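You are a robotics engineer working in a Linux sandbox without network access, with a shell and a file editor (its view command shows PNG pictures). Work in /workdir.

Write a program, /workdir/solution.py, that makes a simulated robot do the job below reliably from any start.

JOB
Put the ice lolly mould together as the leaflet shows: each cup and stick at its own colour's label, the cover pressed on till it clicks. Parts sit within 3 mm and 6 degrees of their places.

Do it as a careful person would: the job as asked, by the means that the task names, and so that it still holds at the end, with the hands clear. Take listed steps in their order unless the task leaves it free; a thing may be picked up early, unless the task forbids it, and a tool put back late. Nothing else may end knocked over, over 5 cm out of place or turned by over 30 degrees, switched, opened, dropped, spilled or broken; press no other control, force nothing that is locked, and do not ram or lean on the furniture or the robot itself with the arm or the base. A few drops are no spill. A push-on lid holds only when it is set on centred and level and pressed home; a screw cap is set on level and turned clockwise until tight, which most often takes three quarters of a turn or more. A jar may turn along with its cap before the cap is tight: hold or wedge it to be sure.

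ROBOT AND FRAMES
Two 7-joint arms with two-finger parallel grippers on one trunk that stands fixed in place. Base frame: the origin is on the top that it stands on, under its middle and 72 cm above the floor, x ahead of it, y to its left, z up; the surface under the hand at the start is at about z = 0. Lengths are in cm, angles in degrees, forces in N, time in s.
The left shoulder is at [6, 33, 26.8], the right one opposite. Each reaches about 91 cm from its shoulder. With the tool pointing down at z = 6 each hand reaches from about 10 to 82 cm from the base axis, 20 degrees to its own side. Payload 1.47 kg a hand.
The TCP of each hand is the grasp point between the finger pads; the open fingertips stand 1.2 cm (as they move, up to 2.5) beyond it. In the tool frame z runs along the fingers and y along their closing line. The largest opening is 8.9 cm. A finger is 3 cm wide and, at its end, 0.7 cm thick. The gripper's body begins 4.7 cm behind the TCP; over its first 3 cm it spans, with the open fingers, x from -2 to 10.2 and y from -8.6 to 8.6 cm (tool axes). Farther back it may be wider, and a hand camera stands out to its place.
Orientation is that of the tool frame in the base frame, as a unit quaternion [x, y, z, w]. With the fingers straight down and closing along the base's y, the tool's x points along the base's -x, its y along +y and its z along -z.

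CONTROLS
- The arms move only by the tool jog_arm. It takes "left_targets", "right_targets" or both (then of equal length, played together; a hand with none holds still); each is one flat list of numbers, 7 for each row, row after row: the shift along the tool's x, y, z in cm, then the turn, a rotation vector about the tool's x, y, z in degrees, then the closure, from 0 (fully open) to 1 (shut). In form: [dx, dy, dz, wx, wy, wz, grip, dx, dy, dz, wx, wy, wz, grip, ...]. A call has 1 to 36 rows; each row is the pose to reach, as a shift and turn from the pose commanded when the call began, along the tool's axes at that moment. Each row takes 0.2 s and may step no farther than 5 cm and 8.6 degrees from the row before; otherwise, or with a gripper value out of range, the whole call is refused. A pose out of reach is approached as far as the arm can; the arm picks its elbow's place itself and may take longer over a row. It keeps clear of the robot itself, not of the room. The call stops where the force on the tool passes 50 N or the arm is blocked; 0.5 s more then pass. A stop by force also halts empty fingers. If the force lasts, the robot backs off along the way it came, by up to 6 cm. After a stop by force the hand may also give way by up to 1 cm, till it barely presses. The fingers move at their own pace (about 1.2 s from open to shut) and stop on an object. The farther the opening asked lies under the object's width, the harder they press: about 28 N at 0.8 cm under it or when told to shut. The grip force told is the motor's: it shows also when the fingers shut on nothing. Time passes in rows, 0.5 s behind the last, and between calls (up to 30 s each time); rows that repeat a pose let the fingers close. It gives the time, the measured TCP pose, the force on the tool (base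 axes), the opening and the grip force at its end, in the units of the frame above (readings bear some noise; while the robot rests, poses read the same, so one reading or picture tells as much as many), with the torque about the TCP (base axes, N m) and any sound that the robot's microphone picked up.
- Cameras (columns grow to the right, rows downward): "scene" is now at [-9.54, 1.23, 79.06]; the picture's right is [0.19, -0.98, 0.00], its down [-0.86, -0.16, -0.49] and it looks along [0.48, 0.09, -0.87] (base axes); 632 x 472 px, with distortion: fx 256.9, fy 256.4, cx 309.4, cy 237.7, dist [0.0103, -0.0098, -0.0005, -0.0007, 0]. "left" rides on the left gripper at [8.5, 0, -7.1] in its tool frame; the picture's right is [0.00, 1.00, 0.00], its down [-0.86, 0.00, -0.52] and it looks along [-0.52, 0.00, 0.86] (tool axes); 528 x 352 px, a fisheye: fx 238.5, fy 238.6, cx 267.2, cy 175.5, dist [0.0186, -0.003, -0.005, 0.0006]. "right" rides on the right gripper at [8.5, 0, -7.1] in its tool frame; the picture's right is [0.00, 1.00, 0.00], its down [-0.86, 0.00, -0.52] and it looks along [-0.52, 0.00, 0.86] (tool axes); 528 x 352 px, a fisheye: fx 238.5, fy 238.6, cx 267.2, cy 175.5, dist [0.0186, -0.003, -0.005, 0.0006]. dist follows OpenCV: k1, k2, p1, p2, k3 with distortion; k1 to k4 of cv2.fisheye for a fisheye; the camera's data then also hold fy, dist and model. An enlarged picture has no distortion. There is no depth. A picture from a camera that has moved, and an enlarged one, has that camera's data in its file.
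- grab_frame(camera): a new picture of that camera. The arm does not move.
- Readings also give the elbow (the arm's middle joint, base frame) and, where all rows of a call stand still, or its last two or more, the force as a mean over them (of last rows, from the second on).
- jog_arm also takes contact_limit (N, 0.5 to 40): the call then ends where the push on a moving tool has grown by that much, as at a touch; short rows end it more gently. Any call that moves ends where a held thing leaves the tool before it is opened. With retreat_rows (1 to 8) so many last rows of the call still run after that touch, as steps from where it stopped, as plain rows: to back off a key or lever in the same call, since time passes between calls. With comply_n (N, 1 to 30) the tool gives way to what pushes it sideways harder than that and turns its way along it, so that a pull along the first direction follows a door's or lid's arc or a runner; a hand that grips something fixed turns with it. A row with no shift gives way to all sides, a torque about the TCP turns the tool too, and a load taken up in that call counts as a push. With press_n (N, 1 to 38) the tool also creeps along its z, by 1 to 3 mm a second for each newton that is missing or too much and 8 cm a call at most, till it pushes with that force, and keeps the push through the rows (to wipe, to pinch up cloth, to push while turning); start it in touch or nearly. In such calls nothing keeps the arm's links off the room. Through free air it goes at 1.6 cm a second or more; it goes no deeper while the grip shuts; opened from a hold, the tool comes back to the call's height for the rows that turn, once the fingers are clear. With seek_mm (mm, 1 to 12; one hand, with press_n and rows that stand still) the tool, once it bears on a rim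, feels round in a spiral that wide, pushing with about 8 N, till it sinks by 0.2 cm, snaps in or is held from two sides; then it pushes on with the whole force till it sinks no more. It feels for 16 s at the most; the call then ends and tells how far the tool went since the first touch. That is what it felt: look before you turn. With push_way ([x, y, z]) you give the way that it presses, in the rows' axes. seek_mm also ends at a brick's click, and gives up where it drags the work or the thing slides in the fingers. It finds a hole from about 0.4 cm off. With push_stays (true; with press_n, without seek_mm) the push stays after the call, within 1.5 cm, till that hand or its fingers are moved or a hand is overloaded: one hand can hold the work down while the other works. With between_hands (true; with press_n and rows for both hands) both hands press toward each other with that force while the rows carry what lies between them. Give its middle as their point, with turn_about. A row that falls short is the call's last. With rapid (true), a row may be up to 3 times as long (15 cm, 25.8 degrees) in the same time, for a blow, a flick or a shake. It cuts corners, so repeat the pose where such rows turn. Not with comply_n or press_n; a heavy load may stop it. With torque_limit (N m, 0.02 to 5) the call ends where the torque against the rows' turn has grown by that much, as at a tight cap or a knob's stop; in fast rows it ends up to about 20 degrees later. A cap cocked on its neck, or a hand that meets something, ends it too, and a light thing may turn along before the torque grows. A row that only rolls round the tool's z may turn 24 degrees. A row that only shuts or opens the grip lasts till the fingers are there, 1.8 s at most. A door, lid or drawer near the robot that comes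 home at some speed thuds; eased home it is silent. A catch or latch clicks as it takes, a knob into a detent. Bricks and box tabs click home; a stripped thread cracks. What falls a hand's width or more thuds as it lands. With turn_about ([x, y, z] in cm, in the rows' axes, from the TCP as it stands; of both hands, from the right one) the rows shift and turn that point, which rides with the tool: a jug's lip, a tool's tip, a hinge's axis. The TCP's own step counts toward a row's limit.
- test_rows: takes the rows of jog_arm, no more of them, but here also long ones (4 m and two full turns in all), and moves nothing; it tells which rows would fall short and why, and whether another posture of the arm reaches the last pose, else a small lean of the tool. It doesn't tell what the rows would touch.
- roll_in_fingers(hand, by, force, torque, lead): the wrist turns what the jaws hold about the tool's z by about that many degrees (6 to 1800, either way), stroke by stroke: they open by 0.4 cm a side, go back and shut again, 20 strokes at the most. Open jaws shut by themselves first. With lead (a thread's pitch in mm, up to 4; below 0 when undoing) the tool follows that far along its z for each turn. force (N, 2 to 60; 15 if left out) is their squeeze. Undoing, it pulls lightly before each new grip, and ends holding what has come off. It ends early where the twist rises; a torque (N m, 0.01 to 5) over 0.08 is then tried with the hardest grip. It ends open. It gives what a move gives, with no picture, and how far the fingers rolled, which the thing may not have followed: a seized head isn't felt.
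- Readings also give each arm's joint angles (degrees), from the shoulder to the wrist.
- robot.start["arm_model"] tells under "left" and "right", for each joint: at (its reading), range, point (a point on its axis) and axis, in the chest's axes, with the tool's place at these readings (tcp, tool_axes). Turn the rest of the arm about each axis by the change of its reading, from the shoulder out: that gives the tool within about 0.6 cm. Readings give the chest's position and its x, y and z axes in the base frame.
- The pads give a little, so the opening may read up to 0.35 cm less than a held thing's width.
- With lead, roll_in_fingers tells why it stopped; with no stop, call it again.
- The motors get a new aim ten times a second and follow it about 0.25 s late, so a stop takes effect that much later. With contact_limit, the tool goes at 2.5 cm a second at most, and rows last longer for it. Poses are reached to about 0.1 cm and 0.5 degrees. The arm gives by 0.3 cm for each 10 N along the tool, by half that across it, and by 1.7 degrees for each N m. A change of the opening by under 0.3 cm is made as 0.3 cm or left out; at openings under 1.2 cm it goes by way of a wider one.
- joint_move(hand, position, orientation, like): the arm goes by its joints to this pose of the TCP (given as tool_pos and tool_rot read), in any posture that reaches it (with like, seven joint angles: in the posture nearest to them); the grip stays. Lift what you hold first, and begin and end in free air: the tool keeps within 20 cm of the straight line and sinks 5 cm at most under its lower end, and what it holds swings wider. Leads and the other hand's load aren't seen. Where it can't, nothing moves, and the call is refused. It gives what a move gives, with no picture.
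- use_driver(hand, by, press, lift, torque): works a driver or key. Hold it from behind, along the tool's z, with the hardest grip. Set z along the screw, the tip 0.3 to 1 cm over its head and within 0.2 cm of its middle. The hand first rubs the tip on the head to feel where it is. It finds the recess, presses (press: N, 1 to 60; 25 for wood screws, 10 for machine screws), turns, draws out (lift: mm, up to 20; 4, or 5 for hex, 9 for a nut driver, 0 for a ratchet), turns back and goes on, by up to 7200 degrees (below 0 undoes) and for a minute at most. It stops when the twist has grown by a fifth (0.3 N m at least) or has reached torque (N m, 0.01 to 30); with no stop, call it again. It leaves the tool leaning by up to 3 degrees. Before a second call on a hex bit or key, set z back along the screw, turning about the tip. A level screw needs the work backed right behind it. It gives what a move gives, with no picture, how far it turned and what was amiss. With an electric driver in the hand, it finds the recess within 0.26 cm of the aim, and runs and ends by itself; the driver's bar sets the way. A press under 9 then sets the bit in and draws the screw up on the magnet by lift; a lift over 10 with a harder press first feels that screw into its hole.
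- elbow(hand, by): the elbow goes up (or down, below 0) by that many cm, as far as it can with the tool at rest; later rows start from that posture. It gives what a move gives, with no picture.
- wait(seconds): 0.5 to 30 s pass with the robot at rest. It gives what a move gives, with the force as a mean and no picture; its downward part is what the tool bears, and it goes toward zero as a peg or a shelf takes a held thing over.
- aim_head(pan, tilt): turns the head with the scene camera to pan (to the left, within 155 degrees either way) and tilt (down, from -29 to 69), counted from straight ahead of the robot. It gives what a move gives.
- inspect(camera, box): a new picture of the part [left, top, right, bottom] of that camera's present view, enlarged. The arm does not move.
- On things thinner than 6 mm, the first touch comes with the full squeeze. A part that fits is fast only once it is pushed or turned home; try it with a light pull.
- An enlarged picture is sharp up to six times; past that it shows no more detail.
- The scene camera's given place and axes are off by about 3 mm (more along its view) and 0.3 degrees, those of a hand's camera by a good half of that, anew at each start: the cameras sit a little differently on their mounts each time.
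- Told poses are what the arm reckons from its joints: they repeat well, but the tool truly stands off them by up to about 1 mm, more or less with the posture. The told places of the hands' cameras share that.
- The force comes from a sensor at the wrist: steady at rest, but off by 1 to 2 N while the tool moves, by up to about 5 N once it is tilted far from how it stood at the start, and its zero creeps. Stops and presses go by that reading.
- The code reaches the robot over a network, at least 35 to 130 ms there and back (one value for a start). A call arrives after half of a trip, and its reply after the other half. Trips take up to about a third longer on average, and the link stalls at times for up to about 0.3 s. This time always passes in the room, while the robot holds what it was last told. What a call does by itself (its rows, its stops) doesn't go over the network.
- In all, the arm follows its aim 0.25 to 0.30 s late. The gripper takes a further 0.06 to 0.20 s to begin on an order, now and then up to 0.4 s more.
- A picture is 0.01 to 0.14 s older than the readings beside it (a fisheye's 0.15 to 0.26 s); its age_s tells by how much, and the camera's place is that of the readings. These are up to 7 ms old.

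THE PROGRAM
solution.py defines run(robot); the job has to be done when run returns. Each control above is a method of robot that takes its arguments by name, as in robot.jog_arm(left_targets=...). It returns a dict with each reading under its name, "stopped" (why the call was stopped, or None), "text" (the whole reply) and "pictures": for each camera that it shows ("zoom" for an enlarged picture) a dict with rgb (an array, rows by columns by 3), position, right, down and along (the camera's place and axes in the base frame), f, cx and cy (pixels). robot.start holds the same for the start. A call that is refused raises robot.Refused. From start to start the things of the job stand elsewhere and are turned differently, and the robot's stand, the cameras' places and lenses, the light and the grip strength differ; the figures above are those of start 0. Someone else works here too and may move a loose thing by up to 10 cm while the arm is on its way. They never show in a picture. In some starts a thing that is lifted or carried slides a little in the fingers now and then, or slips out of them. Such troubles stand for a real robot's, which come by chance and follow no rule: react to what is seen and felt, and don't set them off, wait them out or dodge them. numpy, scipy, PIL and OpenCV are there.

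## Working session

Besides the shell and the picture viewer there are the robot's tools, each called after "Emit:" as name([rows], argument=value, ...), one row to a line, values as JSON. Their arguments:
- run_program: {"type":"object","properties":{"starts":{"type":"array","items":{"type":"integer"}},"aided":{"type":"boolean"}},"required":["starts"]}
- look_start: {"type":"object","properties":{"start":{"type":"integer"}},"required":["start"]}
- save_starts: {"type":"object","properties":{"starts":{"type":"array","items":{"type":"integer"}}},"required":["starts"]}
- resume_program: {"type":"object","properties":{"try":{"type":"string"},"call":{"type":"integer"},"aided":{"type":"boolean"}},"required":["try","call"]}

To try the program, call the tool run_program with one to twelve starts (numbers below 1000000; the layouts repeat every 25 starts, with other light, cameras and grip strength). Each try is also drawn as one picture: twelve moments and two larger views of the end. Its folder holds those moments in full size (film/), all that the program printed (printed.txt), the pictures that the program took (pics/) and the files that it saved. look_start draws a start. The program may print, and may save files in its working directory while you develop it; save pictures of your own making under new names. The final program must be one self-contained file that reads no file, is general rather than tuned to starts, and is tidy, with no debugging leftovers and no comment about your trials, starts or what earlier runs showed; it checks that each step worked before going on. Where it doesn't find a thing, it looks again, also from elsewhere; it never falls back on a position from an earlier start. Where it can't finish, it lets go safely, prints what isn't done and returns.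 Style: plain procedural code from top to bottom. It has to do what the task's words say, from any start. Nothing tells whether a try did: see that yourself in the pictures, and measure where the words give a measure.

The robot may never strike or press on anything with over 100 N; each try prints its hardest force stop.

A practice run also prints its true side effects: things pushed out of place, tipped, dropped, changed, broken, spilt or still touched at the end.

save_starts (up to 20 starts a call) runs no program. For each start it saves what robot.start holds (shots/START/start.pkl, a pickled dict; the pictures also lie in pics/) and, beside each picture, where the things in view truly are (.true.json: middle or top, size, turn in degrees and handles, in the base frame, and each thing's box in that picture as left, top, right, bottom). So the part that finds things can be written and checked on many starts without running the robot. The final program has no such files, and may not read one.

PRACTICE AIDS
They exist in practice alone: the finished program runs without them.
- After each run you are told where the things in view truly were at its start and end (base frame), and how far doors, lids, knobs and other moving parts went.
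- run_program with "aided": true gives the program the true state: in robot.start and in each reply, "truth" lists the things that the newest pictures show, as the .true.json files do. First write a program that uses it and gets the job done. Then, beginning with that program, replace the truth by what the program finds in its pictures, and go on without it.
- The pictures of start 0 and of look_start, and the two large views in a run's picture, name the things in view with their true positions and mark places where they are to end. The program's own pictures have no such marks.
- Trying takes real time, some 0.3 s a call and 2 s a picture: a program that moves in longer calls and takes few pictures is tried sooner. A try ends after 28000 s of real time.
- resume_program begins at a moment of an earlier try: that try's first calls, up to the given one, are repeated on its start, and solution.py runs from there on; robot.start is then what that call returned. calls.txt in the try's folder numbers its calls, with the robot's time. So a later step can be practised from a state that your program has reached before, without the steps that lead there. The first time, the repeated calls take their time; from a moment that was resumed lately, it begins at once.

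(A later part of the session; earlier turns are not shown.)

View /workdir/runs/010_start0/film.png

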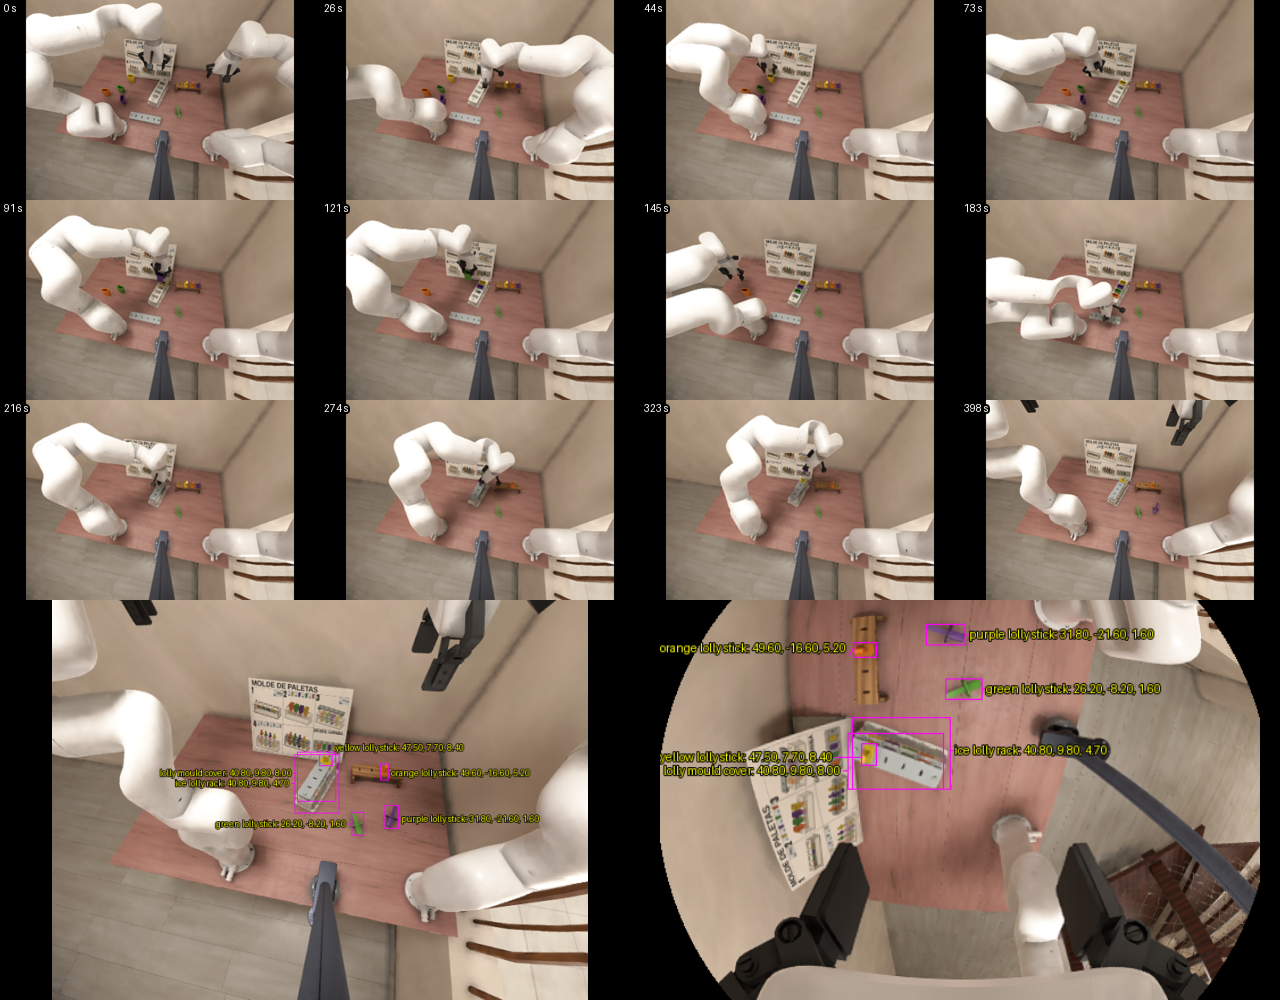

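```bash
cd /workdir; ls runs/010_start0; cut -c1-210 runs/010_start0/log.txt | head -150
```

```text
calls.txt
film
film.png
frames.pkl
log.txt
pics
printed.txt
solution.py
start.pkl
      fit dark (37.38 12.05 33.56 yaw 180.0 tilt 179.9) share 0.61 step [-0.12  0.07 -0.21] [-0.  0.  0.] 
      fit dark (39.18 -24.50 30.06 yaw -179.9 tilt 179.9) share 0.61 step [-0.03  0.07  0.01] [-0. -0.  0.] 
      locate leaflet (65.37 22.11 0.05 yaw -89.0 tilt 0.0) share 0.92 err 1.07 -0.19 0.05 ang 0.0 truetilt 0 0.3s
--- survey rack
1 t2 joint_move left (40.28 30.77 59.70 yaw -145.1 tilt 164.7) w 8.9 F [-0.3, -0.1, -0.3] q [21, -18, -11, 74, -4, 108, -138] dq 0  
2 t4 joint_move left (22.75 39.04 73.99 yaw -114.2 tilt 149.7) w 8.9 F [0.2, 0.0, -0.4] q [-17, -16, 0, 32, -2, 134, -137] dq 3  
3 t5 joint_move right (40.36 -28.85 54.04 yaw 170.4 tilt 159.5) w 8.9 F [-0.2, 0.1, 0.6] q [15, -30, -4, 99, -4, 91, -161] dq 1  
4 t8 joint_move right (28.71 -34.30 73.08 yaw 154.9 tilt 138.8) w 8.9 F [-0.3, 0.5, 0.2] q [10, -34, -3, 68, -6, 105, -158] dq 1  
5 t9 joint_move right (23.86 -33.01 74.01 yaw 146.2 tilt 149.6) w 8.9 F [0.2, 0.1, 0.3] q [7, -16, 0, 32, -5, 134, -148] dq 7  
6 picture #1 scene zoom f 697
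      locate rack (40.24 9.20 0.01 yaw -15.0 tilt 0.0) share 0.97 err 0.64 -0.20 0.01 ang 0.1 truetilt 0 0.3s
      locate yellow cup None share 0.00  0.1s
      locate purple cup None share 0.00  0.0s
      locate green cup None share 0.00  0.1s
      locate orange cup None share 0.00  0.0s
      locate cover (16.89 15.47 -0.00 yaw -90.9 tilt 0.0) share 0.89 err 0.49 -0.13 -0.00 ang 0.1 truetilt 0 0.2s
      locate yellow stick (49.93 -11.99 0.59 yaw 94.3 tilt 0.0) share 0.98 err 0.73 -0.39 -0.01 ang 0.7 truetilt 0 0.1s
      locate purple stick (50.64 -22.01 0.60 yaw 94.1 tilt 0.0) share 1.00 err 0.64 -0.41 -0.00 ang 0.9 truetilt 0 0.1s
      locate green stick (30.74 -6.31 2.72 yaw -151.9 tilt 104.3) share 0.85 err 0.61 -0.21 -0.02 ang 0.3 truetilt 104 0.1s
      locate orange stick (50.31 -17.02 0.59 yaw 94.9 tilt 0.0) share 0.98 err 0.71 -0.42 -0.01 ang 0.1 truetilt 0 0.1s
      locate wood stand (50.00 -14.50 0.01 yaw -85.2 tilt 0.0) share 0.75  0.2s
7 picture #2 scene zoom f 681
      locate rack (40.25 9.20 0.01 yaw -15.0 tilt 0.0) share 0.96 err 0.65 -0.20 0.01 ang 0.1 truetilt 0 0.4s
      locate yellow cup (49.53 35.84 -0.01 yaw 178.8 tilt 0.0) share 0.98 err 0.83 -0.06 -0.01 ang 1.2 truetilt 0 0.2s
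      locate purple cup (27.29 35.46 -0.01 yaw 107.7 tilt 0.0) share 0.76 err 0.69 -0.03 -0.01 ang 0.7 truetilt 0 0.1s
      locate green cup (36.50 40.38 -0.01 yaw 167.2 tilt 0.0) share 1.00 err 0.80 -0.02 -0.01 ang 0.8 truetilt 0 0.1s
      locate orange cup (30.38 49.14 -0.00 yaw 121.0 tilt 0.0) share 0.54 err -0.42 -2.16 -0.00 ang 62.0 truetilt 0 0.1s
      locate cover (16.92 15.48 0.00 yaw -91.1 tilt 0.0) share 0.88 err 0.52 -0.12 0.00 ang 0.1 truetilt 0 0.3s
      locate yellow stick (49.96 -12.01 0.58 yaw 94.3 tilt 0.0) share 0.98 err 0.76 -0.41 -0.02 ang 0.7 truetilt 0 0.2s
      locate purple stick (50.67 -22.00 0.59 yaw 94.3 tilt 0.0) share 1.00 err 0.67 -0.40 -0.01 ang 0.7 truetilt 0 0.1s
      locate green stick (30.76 -6.30 2.71 yaw -151.8 tilt 104.3) share 0.85 err 0.63 -0.20 -0.02 ang 0.4 truetilt 104 0.1s
      locate orange stick (50.37 -17.04 0.59 yaw 92.6 tilt 0.0) share 1.00 err 0.77 -0.44 -0.01 ang 2.4 truetilt 0 0.2s
      locate wood stand (50.01 -14.50 0.02 yaw -85.2 tilt 0.0) share 0.73  0.2s
8 picture #3 scene zoom f 744
      locate rack (40.23 9.21 0.01 yaw -15.0 tilt 0.0) share 0.96 err 0.63 -0.19 0.01 ang 0.1 truetilt 0 0.5s
      locate yellow cup (49.54 35.84 -0.01 yaw 179.4 tilt 0.0) share 0.98 err 0.84 -0.06 -0.01 ang 0.6 truetilt 0 0.2s
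      locate purple cup (27.29 35.47 -0.01 yaw 107.4 tilt 0.0) share 0.72 err 0.69 -0.03 -0.01 ang 0.4 truetilt 0 0.1s
      locate green cup (36.50 40.39 -0.02 yaw 167.2 tilt 0.0) share 1.00 err 0.80 -0.01 -0.02 ang 0.8 truetilt 0 0.1s
      locate orange cup (31.56 51.28 -0.01 yaw 2.6 tilt 0.0) share 1.00 err 0.76 -0.02 -0.01 ang 0.4 truetilt 0 0.1s
      locate cover (16.92 15.49 0.00 yaw -91.1 tilt 0.0) share 0.85 err 0.52 -0.11 0.00 ang 0.1 truetilt 0 0.3s
      locate yellow stick (49.93 -11.99 0.59 yaw 94.3 tilt 0.0) share 0.00 err 0.73 -0.39 -0.01 ang 0.7 truetilt 0 0.1s
      locate purple stick (50.64 -22.01 0.60 yaw 94.1 tilt 0.0) share 0.00 err 0.64 -0.41 -0.00 ang 0.9 truetilt 0 0.0s
      locate green stick (30.74 -6.31 2.72 yaw -151.9 tilt 104.3) share 0.00 err 0.61 -0.21 -0.02 ang 0.3 truetilt 104 0.1s
      locate orange stick (50.37 -17.04 0.59 yaw 92.6 tilt 0.0) share 0.00 err 0.77 -0.44 -0.01 ang 2.4 truetilt 0 0.0s
--- find_places
9 picture #4 scene zoom f 1533
      locate rack (40.22 9.19 0.04 yaw -15.1 tilt 0.1) share 0.82 err 0.62 -0.21 0.04 ang 0.1 truetilt 0 0.6s
10 t17 joint_move right (10.69 -17.70 80.62 yaw 127.0 tilt 125.9) w 8.9 F [-0.3, -1.0, 0.7] q [15, -26, 29, 31, -8, 122, -96] dq 6  
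11 t18 joint_move right (39.47 1.59 62.56 yaw 117.4 tilt 152.8) w 8.9 F [0.0, 0.0, 0.6] q [26, 0, 22, 57, -4, 96, -69] dq 6  
12 t21 joint_move right (41.07 13.69 20.11 yaw 94.9 tilt 179.7) w 8.9 F [0.0, 0.2, -0.2] q [52, 23, 1, 91, 0, 66, -42] dq 2  
13 picture #5 right wide f 238
      locate rack (39.52 9.54 0.01 yaw -14.9 tilt 0.0) share 0.90 err -0.08 0.14 0.01 ang 0.1 truetilt 0 0.5s
14 t26 joint_move right (38.67 5.06 20.09 yaw -84.7 tilt 179.7) w 8.9 F [0.0, 0.2, -0.3] q [54, 7, -5, 113, 1, 60, 133] dq 3  
15 picture #6 right wide f 238
      locate rack (39.75 9.61 0.01 yaw -14.8 tilt 0.0) share 0.95 err 0.15 0.21 0.01 ang 0.2 truetilt 0 0.5s
--- mount yellow cup
--- pick_up yellow cup
16 t30 joint_move right (42.25 -5.24 34.52 yaw -94.1 tilt 169.9) w 8.9 F [0.4, 0.1, -0.4] q [47, 5, -10, 90, 2, 95, 131] dq 6  
17 t31 joint_move right (37.25 -18.18 48.88 yaw -102.6 tilt 159.6) w 8.9 F [0.4, 0.4, -0.4] q [39, 2, -15, 68, 2, 130, 129] dq 13  
18 t33 joint_move right (19.27 -8.00 67.01 yaw -86.2 tilt 164.4) w 8.9 F [-0.3, -1.1, 0.6] q [34, -8, 14, 43, 15, 131, 145] dq 1  
19 t34 joint_move right (-7.72 -16.15 77.13 yaw -52.2 tilt 137.3) w 8.9 F [0.7, -0.7, -0.3] q [40, -19, 27, 19, 30, 132, 159] dq 2  
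20 t35 joint_move right (23.53 -29.94 73.96 yaw -119.3 tilt 149.9) w 8.9 F [-0.3, 0.5, -0.2] q [11, -16, -1, 31, 0, 134, 134] dq 1  
21 t37 joint_move left (40.70 41.38 63.91 yaw -79.5 tilt 159.9) w 8.9 F [0.1, 0.1, 0.1] q [-12, -12, -1, 63, -1, 110, -93] dq 1  
22 t39 joint_move left (51.08 39.76 44.68 yaw -41.5 tilt 169.8) w 8.9 F [-0.5, -0.1, 0.5] q [-13, -9, 4, 94, 0, 85, -50] dq 5  
23 t41 joint_move left (49.56 35.83 22.20 yaw -1.0 tilt 179.7) w 8.9 F [-0.6, -0.2, 0.2] q [-6, -6, 2, 125, 0, 61, -5] dq 3  
24 t42 jog_arm left (49.52 35.84 22.14 yaw -1.0 tilt 179.7) w 7.49 F [-0.5, -0.1, 0.2] q [-6, -6, 2, 125, 0, 61, -5]   
25 picture #7 left wide f 238
      locate yellow cup (48.89 36.07 -0.03 yaw 179.8 tilt 0.0) share 0.96 err 0.19 0.17 -0.03 ang 0.2 truetilt 0 0.2s
26 t44 jog_arm left (48.89 36.00 12.99 yaw -0.5 tilt 179.5) w 7.49 F [-0.6, 0.3, 0.3] q [-6, 1, 2, 134, 0, 46, -5]   
27 picture #8 left wide f 238
      refit yellow cup (48.93 36.04 -0.07 yaw -180.0 tilt 0.0) share 1.00 moved 0.06 0.2 err 0.23 0.14 -0.07 ang 0.0 truetilt 0
28 t44 jog_arm left (48.87 36.08 13.07 yaw -0.1 tilt 179.7) w 7.49 F [-1.1, 0.1, 0.0] q [-6, 0, 2, 134, 0, 46, -4]   
29 t47 jog_arm left (48.97 36.02 8.56 yaw 0.0 tilt 179.8) w 7.49 F [-0.6, 0.3, 0.2] q [-6, 6, 2, 136, -1, 38, -4] guarded  
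30 t48 jog_arm left (48.92 36.02 8.56 yaw 0.5 tilt 179.8) w 5.47 F [-1.0, 0.2, 0.4] q [-6, 6, 2, 136, -1, 38, -3]   
31 t51 jog_arm left (48.97 36.09 23.21 yaw 0.5 tilt 179.8) w 5.47 F [-0.5, -0.5, -0.4] q [-6, -7, 2, 124, 0, 63, -4]   
--- put_in left
32 t53 joint_move left (42.04 18.46 23.14 yaw -14.3 tilt 179.9) w 5.47 F [-0.2, 0.4, -0.2] q [18, -16, 3, 132, 1, 63, 7] dq 1  
33 picture #9 left wide f 238
--- check_grip left
      fit yellow (41.86 18.65 14.48 yaw 165.5 tilt 0.6) share 0.98 step [ 0.22 -0.14 -0.03] [-0.2 -0.6  0.1] err 0.11 0.03 -0.12 ang 0.8 truetilt 0
      fit yellow (41.86 18.66 14.47 yaw 165.5 tilt 0.6) share 0.98 step [ 0.23 -0.14  0.76] [-0.2 -0.6  0.1] err 0.10 0.04 -0.13 ang 0.8 truetilt 0
      locate rack (39.86 9.55 -0.01 yaw -15.0 tilt 0.0) share 0.94 err 0.26 0.15 -0.01 ang 0.0 truetilt 0 0.5s
34 t56 jog_arm left (46.51 7.53 23.10 yaw -14.5 tilt 179.4) w 5.47 F [-0.3, -0.1, 0.0] q [23, 1, 10, 115, 0, 63, 18]   
35 t59 jog_arm left (46.60 7.61 17.68 yaw -14.9 tilt 179.4) w 5.47 F [-0.5, -0.2, -0.1] q [22, 4, 10, 121, -1, 54, 18] guarded  
36 picture #10 left zoom f 464
--- check_grip left
      fit yellow (46.51 7.73 9.10 yaw 164.9 tilt 0.2) share 0.76 step [-0.01  0.01  0.08] [ 0.1 -0.1  0.1] err 0.12 0.04 0.00 ang 0.9 truetilt 1
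      fit yellow (46.51 7.73 9.10 yaw 164.9 tilt 0.2) share 0.75 step [-0.    0.01  0.88] [ 0.1 -0.1  0.1] err 0.12 0.04 -0.00 ang 0.9 truetilt 1
      refit rack (39.90 9.45 0.06 yaw -15.0 tilt 0.0) share 0.87 moved 0.13 0.0 err 0.30 0.05 0.06 ang 0.0 truetilt 0
37 t60 jog_arm left (46.61 7.55 17.57 yaw -14.9 tilt 179.1) w 5.47 F [-0.4, 0.1, -0.2] q [23, 5, 10, 120, -2, 54, 19]   
38 t66 jog_arm left (46.71 7.46 9.37 yaw -14.9 tilt 179.7) w 5.47 F [-0.3, -0.8, 2.3] q [23, 13, 10, 125, -4, 42, 20] guarded  
39 t68 jog_arm left (46.68 7.45 9.21 yaw -14.9 tilt 179.7) w 7.42 F [-0.5, 0.0, 0.2] q [23, 13, 10, 125, -4, 42, 20]   
40 t69 jog_arm left (46.59 7.48 16.16 yaw -14.9 tilt 179.5) w 7.42 F [-0.8, -0.2, -0.4] q [22, 6, 10, 121, -2, 52, 18]   
41 picture #11 left zoom f 325
--- check_place yellow cup
      refit rack (39.92 9.41 0.02 yaw -15.3 tilt 0.0) share 0.91 moved 0.06 0.3 err 0.12 0.11 0.02 ang 0.3 truetilt 0
      fit yellow (46.52 7.54 0.65 yaw -15.2 tilt 0.1) share 1.00 step [-0.04 -0.06 -0.16] [ 0.1 -0.   0.1] err 0.02 0.03 -0.15 ang 0.2 truetilt 0
--- mount purple cup
--- pick_up purple cup
42 t73 joint_move left (39.73 25.97 23.10 yaw 47.0 tilt 176.8) w 7.42 F [-0.6, -0.3, -0.1] q [7, -25, 6, 140, -1, 64, 60] dq 1  
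43 t75 joint_move left (27.32 35.44 22.13 yaw 107.7 tilt 179.8) w 7.42 F [-0.7, -0.3, 0.0] q [-6, -56, 0, 160, 0, 76, 101] dq 1  
44 t76 jog_arm left (27.35 35.43 22.16 yaw 107.6 tilt 180.0) w 7.42 F [-0.7, -0.4, 0.0] q [-6, -56, 0, 160, 0, 76, 101]   
45 picture #12 left wide f 238
      locate purple cup (26.59 35.66 -0.05 yaw 107.1 tilt 0.0) share 1.00 err -0.01 0.16 -0.05 ang 0.1 truetilt 0 0.2s
46 t78 jog_arm left (26.53 35.64 12.96 yaw 107.1 tilt 179.8) w 7.42 F [-0.6, -0.1, 0.0] q [-7, -53, 0, 174, 0, 59, 100]   
47 picture #13 left wide f 238
      refit purple cup (26.56 35.61 -0.15 yaw 107.0 tilt 0.0) share 1.00 moved 0.11 0.1 err -0.04 0.12 -0.15 ang 0.0 truetilt 0
48 t78 jog_arm left (26.60 35.67 12.98 yaw 107.2 tilt 179.8) w 7.42 F [-0.2, -0.3, -0.1] q [-7, -53, 0, 174, 0, 59, 100]   
49 t81 jog_arm left (26.60 35.60 8.54 yaw 106.7 tilt 179.8) w 7.42 F [-0.5, -0.1, 0.1] q [-7, -45, 0, 179, 0, 46, 99] guarded  
50 t82 jog_arm left (26.60 35.60 8.55 yaw 106.7 tilt 179.8) w 5.47 F [-0.4, -0.1, 0.2] q [-7, -45, 0, 179, 0, 46, 99]   
51 t85 jog_arm left (26.51 35.57 23.28 yaw 106.7 tilt 179.7) w 5.47 F [-0.9, -0.1, -0.3] q [-7, -58, 0, 159, 0, 79, 99]   
--- put_in left
52 t88 joint_move left (42.33 18.06 23.25 yaw -15.6 tilt 180.0) w 5.47 F [-1.1, 0.0, -0.7] q [22, -15, 0, 132, 0, 63, 7] dq 0  
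53 picture #14 left wide f 238
--- check_grip left
      fit purple (42.31 18.25 14.59 yaw -15.6 tilt 0.7) share 0.94 step [-0.1   0.12  0.04] [ 0.2  0.6 -0.3] err 0.14 0.11 -0.11 ang 0.8 truetilt 0
      fit purple (42.30 18.25 14.58 yaw -15.6 tilt 0.6) share 0.90 step [-0.1   0.12  0.84] [ 0.2  0.5 -0.3] err 0.14 0.12 -0.12 ang 0.7 truetilt 0
      locate rack (39.99 9.51 0.00 yaw -15.2 tilt 0.0) share 0.94 err 0.19 0.21 0.00 ang 0.2 truetilt 0 0.5s
54 t91 jog_arm left (42.15 8.80 23.11 yaw -15.1 tilt 179.2) w 5.47 F [-0.2, -0.1, -0.2] q [26, -7, 7, 124, 1, 62, 18]   
55 t94 jog_arm left (42.13 8.80 17.68 yaw -15.5 tilt 179.6) w 5.47 F [-1.0, 0.0, -0.2] q [26, -3, 7, 130, 0, 53, 18] guarded  
56 picture #15 left zoom f 459
--- check_grip left
      fit purple (42.19 8.91 9.05 yaw -15.7 tilt 0.3) share 0.98 step [ 0.05 -0.04  0.03] [ 0.  -0.  -0.2] err 0.10 0.08 -0.05 ang 0.4 truetilt 0
      fit purple (42.19 8.91 9.05 yaw -15.7 tilt 0.3) share 0.98 step [ 0.04 -0.04  0.83] [ 0.  -0.  -0.2] err 0.10 0.08 -0.05 ang 0.4 truetilt 0
      refit rack (40.02 9.39 0.08 yaw -15.3 tilt 0.0) share 0.98 moved 0.14 0.1 err 0.22 0.09 0.08 ang 0.3 truetilt 0
57 t95 jog_arm left (42.16 8.68 17.67 yaw -15.1 tilt 179.1) w 5.47 F [-0.6, 0.2, -0.2] q [26, -4, 7, 130, 1, 53, 18]   
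58 t101 jog_arm left (42.21 8.74 9.37 yaw -14.9 tilt 179.5) w 5.47 F [-1.0, 0.2, 0.4] q [26, 6, 8, 135, -1, 39, 20] guarded stopped in row 29 (left hand): the force on the tool changed by as much as was asked; 
59 t103 jog_arm left (42.21 8.74 9.37 yaw -14.9 tilt 179.5) w 7.42 F [-1.1, 0.2, 0.0] q [26, 6, 8, 135, -1, 39, 20]   
60 t104 jog_arm left (42.20 8.85 16.28 yaw -14.9 tilt 179.5) w 7.42 F [-0.7, -0.1, -0.2] q [26, -2, 8, 131, 0, 51, 18]   
61 picture #16 left zoom f 325
--- check_place purple cup
      refit rack (40.09 9.39 0.05 yaw -15.2 tilt 0.0) share 0.91 moved 0.08 0.1 err 0.29 0.09 0.05 ang 0.2 truetilt 0
      fit purple (42.39 8.83 0.71 yaw -15.1 tilt 0.8) share 0.86 step [ 0.06  0.06 -0.15] [ 0.1 -0.7  0.1] err 0.24 0.03 -0.09 ang 0.8 truetilt 0
--- mount green cup
--- pick_up green cup
62 t108 joint_move left (36.57 40.33 22.17 yaw -12.7 tilt 179.8) w 7.42 F [-1.2, -0.2, 0.0] q [-13, -30, 0, 146, 0, 64, -26] dq 1  
63 t110 jog_arm left (36.46 40.33 22.19 yaw -12.7 tilt 180.0) w 7.42 F [-1.4, -0.1, 0.0] q [-13, -31, 0, 146, 0, 64, -26]   
64 picture #17 left wide f 238
      locate green cup (35.95 40.52 -0.05 yaw 167.5 tilt 0.0) share 1.00 err 0.25 0.12 -0.05 ang 0.5 truetilt 0 0.2s
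65 t112 jog_arm left (35.94 40.60 12.97 yaw -12.7 tilt 179.8) w 7.42 F [-0.9, 0.2, -0.2] q [-13, -23, -1, 157, -1, 46, -26]   
66 picture #18 left wide f 238
      refit green cup (35.94 40.53 -0.09 yaw 168.0 tilt 0.0) share 1.00 moved 0.04 0.5 err 0.24 0.13 -0.09 ang 0.0 truetilt 0
67 t112 jog_arm left (35.96 40.48 12.99 yaw -12.0 tilt 179.9) w 7.42 F [-0.8, 0.1, 0.1] q [-13, -23, -1, 157, 0, 46, -26]   
68 t115 jog_arm left (36.00 40.53 8.56 yaw -12.0 tilt 179.7) w 7.42 F [-0.7, -0.3, 0.4] q [-13, -16, -1, 160, -1, 36, -25] guarded  
69 t116 jog_arm left (35.98 40.52 8.54 yaw -12.0 tilt 179.5) w 5.47 F [-0.9, -0.2, 0.4] q [-13, -16, -1, 160, -1, 36, -25]   
70 t118 jog_arm left (35.99 40.61 23.14 yaw -12.0 tilt 179.5) w 5.47 F [-0.8, -0.2, 0.0] q [-13, -32, -1, 146, -1, 66, -25]   
--- put_in left
71 t121 joint_move left (42.48 18.15 23.10 yaw -15.4 tilt 179.3) w 5.47 F [-0.6, 0.2, -0.3] q [21, -15, 1, 132, 0, 63, 7] dq 1  
72 picture #19 left wide f 238
--- check_grip left
```

```bash
cd /workdir && wc -l src/* && cat src/p1_shapes.py
```

```text
  174 src/p1_shapes.py
  172 src/p2_vision.py
  128 src/p3_finding.py
  328 src/p4_arms.py
  176 src/p5_looking.py
  355 src/p6_task.py
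 1333 total
"""Puts the ice lolly mould together: cups into the rack, cover on, sticks in.

Lengths are in cm and angles in degrees. A pose is a 4 x 4 matrix in the base frame.
"""
import contextlib
import itertools

import cv2
import numpy as np
from scipy.spatial import ConvexHull
from scipy.spatial.distance import cdist
from scipy.spatial.transform import Rotation

# ---------------------------------------------------------------- poses

UP = np.array([0.0, 0.0, 1.0])


def shift(x=0.0, y=0.0, z=0.0):
    pose = np.eye(4)
    pose[:3, 3] = x, y, z
    return pose


def turn(x=0.0, y=0.0, z=0.0):
    """The pose that turns by this rotation vector."""
    pose = np.eye(4)
    pose[:3, :3] = Rotation.from_rotvec([x, y, z], degrees=True).as_matrix()
    return pose


def inverse(pose):
    return np.linalg.inv(pose)


def carry(pose, points):
    return np.asarray(points, float) @ pose[:3, :3].T + pose[:3, 3]


def turn_of(pose):
    return Rotation.from_matrix(pose[:3, :3]).as_rotvec(degrees=True)


def apart(a, b):
    """The distance and the angle between two poses."""
    step = inverse(a) @ b
    return np.linalg.norm(step[:3, 3]), np.linalg.norm(turn_of(step))


def heading(vector):
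    return np.degrees(np.arctan2(vector[1], vector[0]))


def slope(vector):
    """The angle between a unit vector and the vertical."""
    return np.degrees(np.arccos(np.clip(vector[2], -1, 1)))


def on_table(x, y, yaw):
    return shift(x, y) @ turn(z=yaw)


# ---------------------------------------------------------------- shapes of the parts


def ring(half_x, half_y, radius, z, x=0.0, y=0.0):
    """The corners of a level rounded rectangle, anticlockwise."""
    corners = []
    for quarter, (sx, sy) in enumerate(((1, 1), (-1, 1), (-1, -1), (1, -1))):
        for angle in np.radians(90 * quarter + np.array([0, 30, 60, 90] if radius else [0])):
            corners.append([x + sx * (half_x - radius) + radius * np.cos(angle),
                            y + sy * (half_y - radius) + radius * np.sin(angle), z])
    return np.array(corners)


def solid(*rings):
    """A convex body, as its corners and its bounding planes."""
    points = np.vstack(rings)
    return {'points': points, 'planes': np.unique(ConvexHull(points).equations.round(4), axis=0)}


def slab(half_x, half_y, radius, low, high, x=0.0, y=0.0, bevel=0.0):
    levels = ((low, bevel), (low + bevel, 0), (high - bevel, 0), (high, bevel))
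    return solid(*[ring(half_x - b, half_y - b, max(radius - b, 0), z, x, y) for z, b in levels])


def block(half_x, half_y, low, high, x=0.0, y=0.0):
    """A box that the arms keep clear of: its centre and its half sizes."""
    return shift(x, y, (low + high) / 2), np.array([half_x, half_y, (high - low) / 2])


COLOURS = ('yellow', 'purple', 'green', 'orange')
PARTS = [colour + ' cup' for colour in COLOURS] + ['cover'] + [colour + ' stick' for colour in COLOURS]
HOLES = (-6.9, -2.3, 2.3, 6.9)
PINS = (-10.4, 10.4)
RACK_TOP, COVER_TOP, STAND_TOP = 7.0, 1.95, 5.8
CUP_RIM, CUP_TOP = 6.2, 7.6
BLADE, GUARD_TOP, STICK_TOP = 5.2, 5.6, 9.2
LABEL_Y, LABEL_Z = 3.62, 6.15
TABLE_SIZE = (80.0, 120.0)

# solids: convex pieces; loops: rims of holes in the top face; blocks: boxes to keep clear of.
SHAPES = {
    'rack': {
        'solids': [slab(12.0, 3.6, 0.6, 6.5, RACK_TOP, bevel=0.05), slab(12.0, 4.8, 0.9, 0, 0.4, bevel=0.05)]
        + [slab(0.25, 3.4, 0, 0.4, 6.5, x=x) for x in (-11.55, 11.55)]
        + [slab(0.4, 0.4, 0.39, RACK_TOP - 0.2, 9.4, x=x, bevel=0.15) for x in PINS],
        'loops': [ring(11.97, 3.57, 0.6, RACK_TOP)] + [ring(1.43, 2.53, 0, RACK_TOP, x=x) for x in HOLES],
        'blocks': [block(12.0, 3.6, 0, RACK_TOP), block(12.0, 4.8, 0, 0.4)]
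        + [block(0.4, 0.4, RACK_TOP, 9.4, x=x) for x in PINS]},
    'cover': {
        'solids': [slab(11.7, 2.8, 0.6, 1.45, COVER_TOP, bevel=0.05)]
        + [slab(1.1, 2.4, 0.4, 0, 1.45, x=x) for x in PINS],
        'loops': [ring(11.65, 2.75, 0.55, COVER_TOP)] + [ring(0.38, 0.88, 0, COVER_TOP, x=x) for x in HOLES]
        + [ring(0.23, 0.73, 0, COVER_TOP - 0.15, x=x) for x in HOLES]
        + [ring(0.6, 0.6, 0.59, COVER_TOP, x=x) for x in PINS],
        'blocks': [block(11.7, 2.8, 0, COVER_TOP)]},
    'cup': {
        'solids': [slab(1.66, 2.76, 0.3, CUP_RIM, CUP_TOP, bevel=0.05),
                   solid(ring(1.16, 2.12, 0.3, 0), ring(1.32, 2.4, 0.3, CUP_RIM))],
        'loops': [],
        'blocks': [block(1.65, 2.75, CUP_RIM, CUP_TOP), block(1.25, 2.3, 0, CUP_RIM)]},
    'stick': {
        'solids': [slab(1.4, 2.4, 0.8, BLADE, GUARD_TOP, bevel=0.05),
                   solid(ring(0.5, 1.1, 0.4, GUARD_TOP), ring(0.5, 1.1, 0.4, STICK_TOP - 0.2),
                         ring(0.3, 0.9, 0.2, STICK_TOP)),
                   solid(ring(0.08, 0.35, 0, 0), ring(0.15, 0.65, 0, 0.5), ring(0.15, 0.65, 0, BLADE))],
        'loops': [],
        'blocks': [block(1.4, 2.4, BLADE, GUARD_TOP), block(0.5, 1.1, GUARD_TOP, STICK_TOP),
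                   block(0.15, 0.65, 0, BLADE)]},
    'stand': {
        'solids': [slab(10.5, 2.8, 0, 4.6, STAND_TOP)]
        + [slab(0.6, 2.6, 0, 0, 4.6, x=x) for x in (-9.9, 9.9)]
        + [slab(0.6, 4.0, 0, 0, 1.2, x=x) for x in (-9.9, 9.9)],
        'loops': [],
        'blocks': [block(10.5, 2.8, 0, STAND_TOP)] + [block(0.6, 4.0, 0, 1.2, x=x) for x in (-9.9, 9.9)]},
    'leaflet': {
        'solids': [solid(ring(21.0, 0.05, 0, 0, y=-9.5), ring(21.0, 0.05, 0, 26.5, y=5.3))],
        'loops': [],
        'blocks': [(shift(0, -2.1, 13.25) @ turn(x=-29.2) @ shift(y=2), np.array([21.0, 2.2, 15.4])),
                   block(21.0, 4.5, 0, 26.5, y=6.5), block(21.0, 6.0, 0, 10.0, y=3.0)]},
}
# What shows of the rack with its cover on, and of a stick in a slot.
COVERED_RACK = {
    'solids': SHAPES['rack']['solids'] + [solid(body['points'] + RACK_TOP * UP) for body in SHAPES['cover']['solids']],
    'loops': [loop + RACK_TOP * UP for loop in SHAPES['cover']['loops']] + SHAPES['rack']['loops'][:1]}
SLOTTED_STICK = {'solids': SHAPES['stick']['solids'][:2], 'loops': []}

# ---------------------------------------------------------------- shape of a hand

OPEN = 8.9


def tip_reach(opening):
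    """How far the fingertips stand beyond the TCP; they swing on links 5.5 cm long."""
    return np.sqrt(5.5 ** 2 - ((opening - 1.8) / 2) ** 2) - 3.0


def finger_shape(opening):
    """Both fingers in the tool frame: the plates, then the ribs on their backs."""
    tip, upright = tip_reach(opening), turn(x=90)
    layers = ((1.59, 2.1, 0.4, 0.2, 0.69, 2.1), (1.51, 2.0, 0.4, 0.0, 0.2, 2.11), (0.8, 2.6, 0.6, 0.7, 1.45, 3.4))
    return {'loops': [], 'solids': [
        solid(*[carry(upright, ring(hx, hz, radius, side * (opening / 2 + depth), y=tip - back))
                for depth in (inner, outer)])
        for hx, hz, radius, inner, outer, back in layers for side in (-1, 1)]}


def hand_shape(opening):
    """All of a hand that its own camera has to look past: the fingers, their links and the palm."""
    tip, gap = tip_reach(opening), opening / 2
    arms = [solid(ring(1.3, 1.2, 0, tip - 3.0, y=side * (gap + 1.3)), ring(1.3, 1.8, 0, tip - 6, y=side * (gap + 2.4)),
                  ring(1.3, 2.5, 0, -7, y=side * (gap / 2 + 3))) for side in (-1, 1)]
    return {'loops': [], 'solids': finger_shape(opening)['solids'] + arms + [solid(ring(2.3, 5, 0, -4.7), ring(3.7, 4, 0, -15))]}
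```

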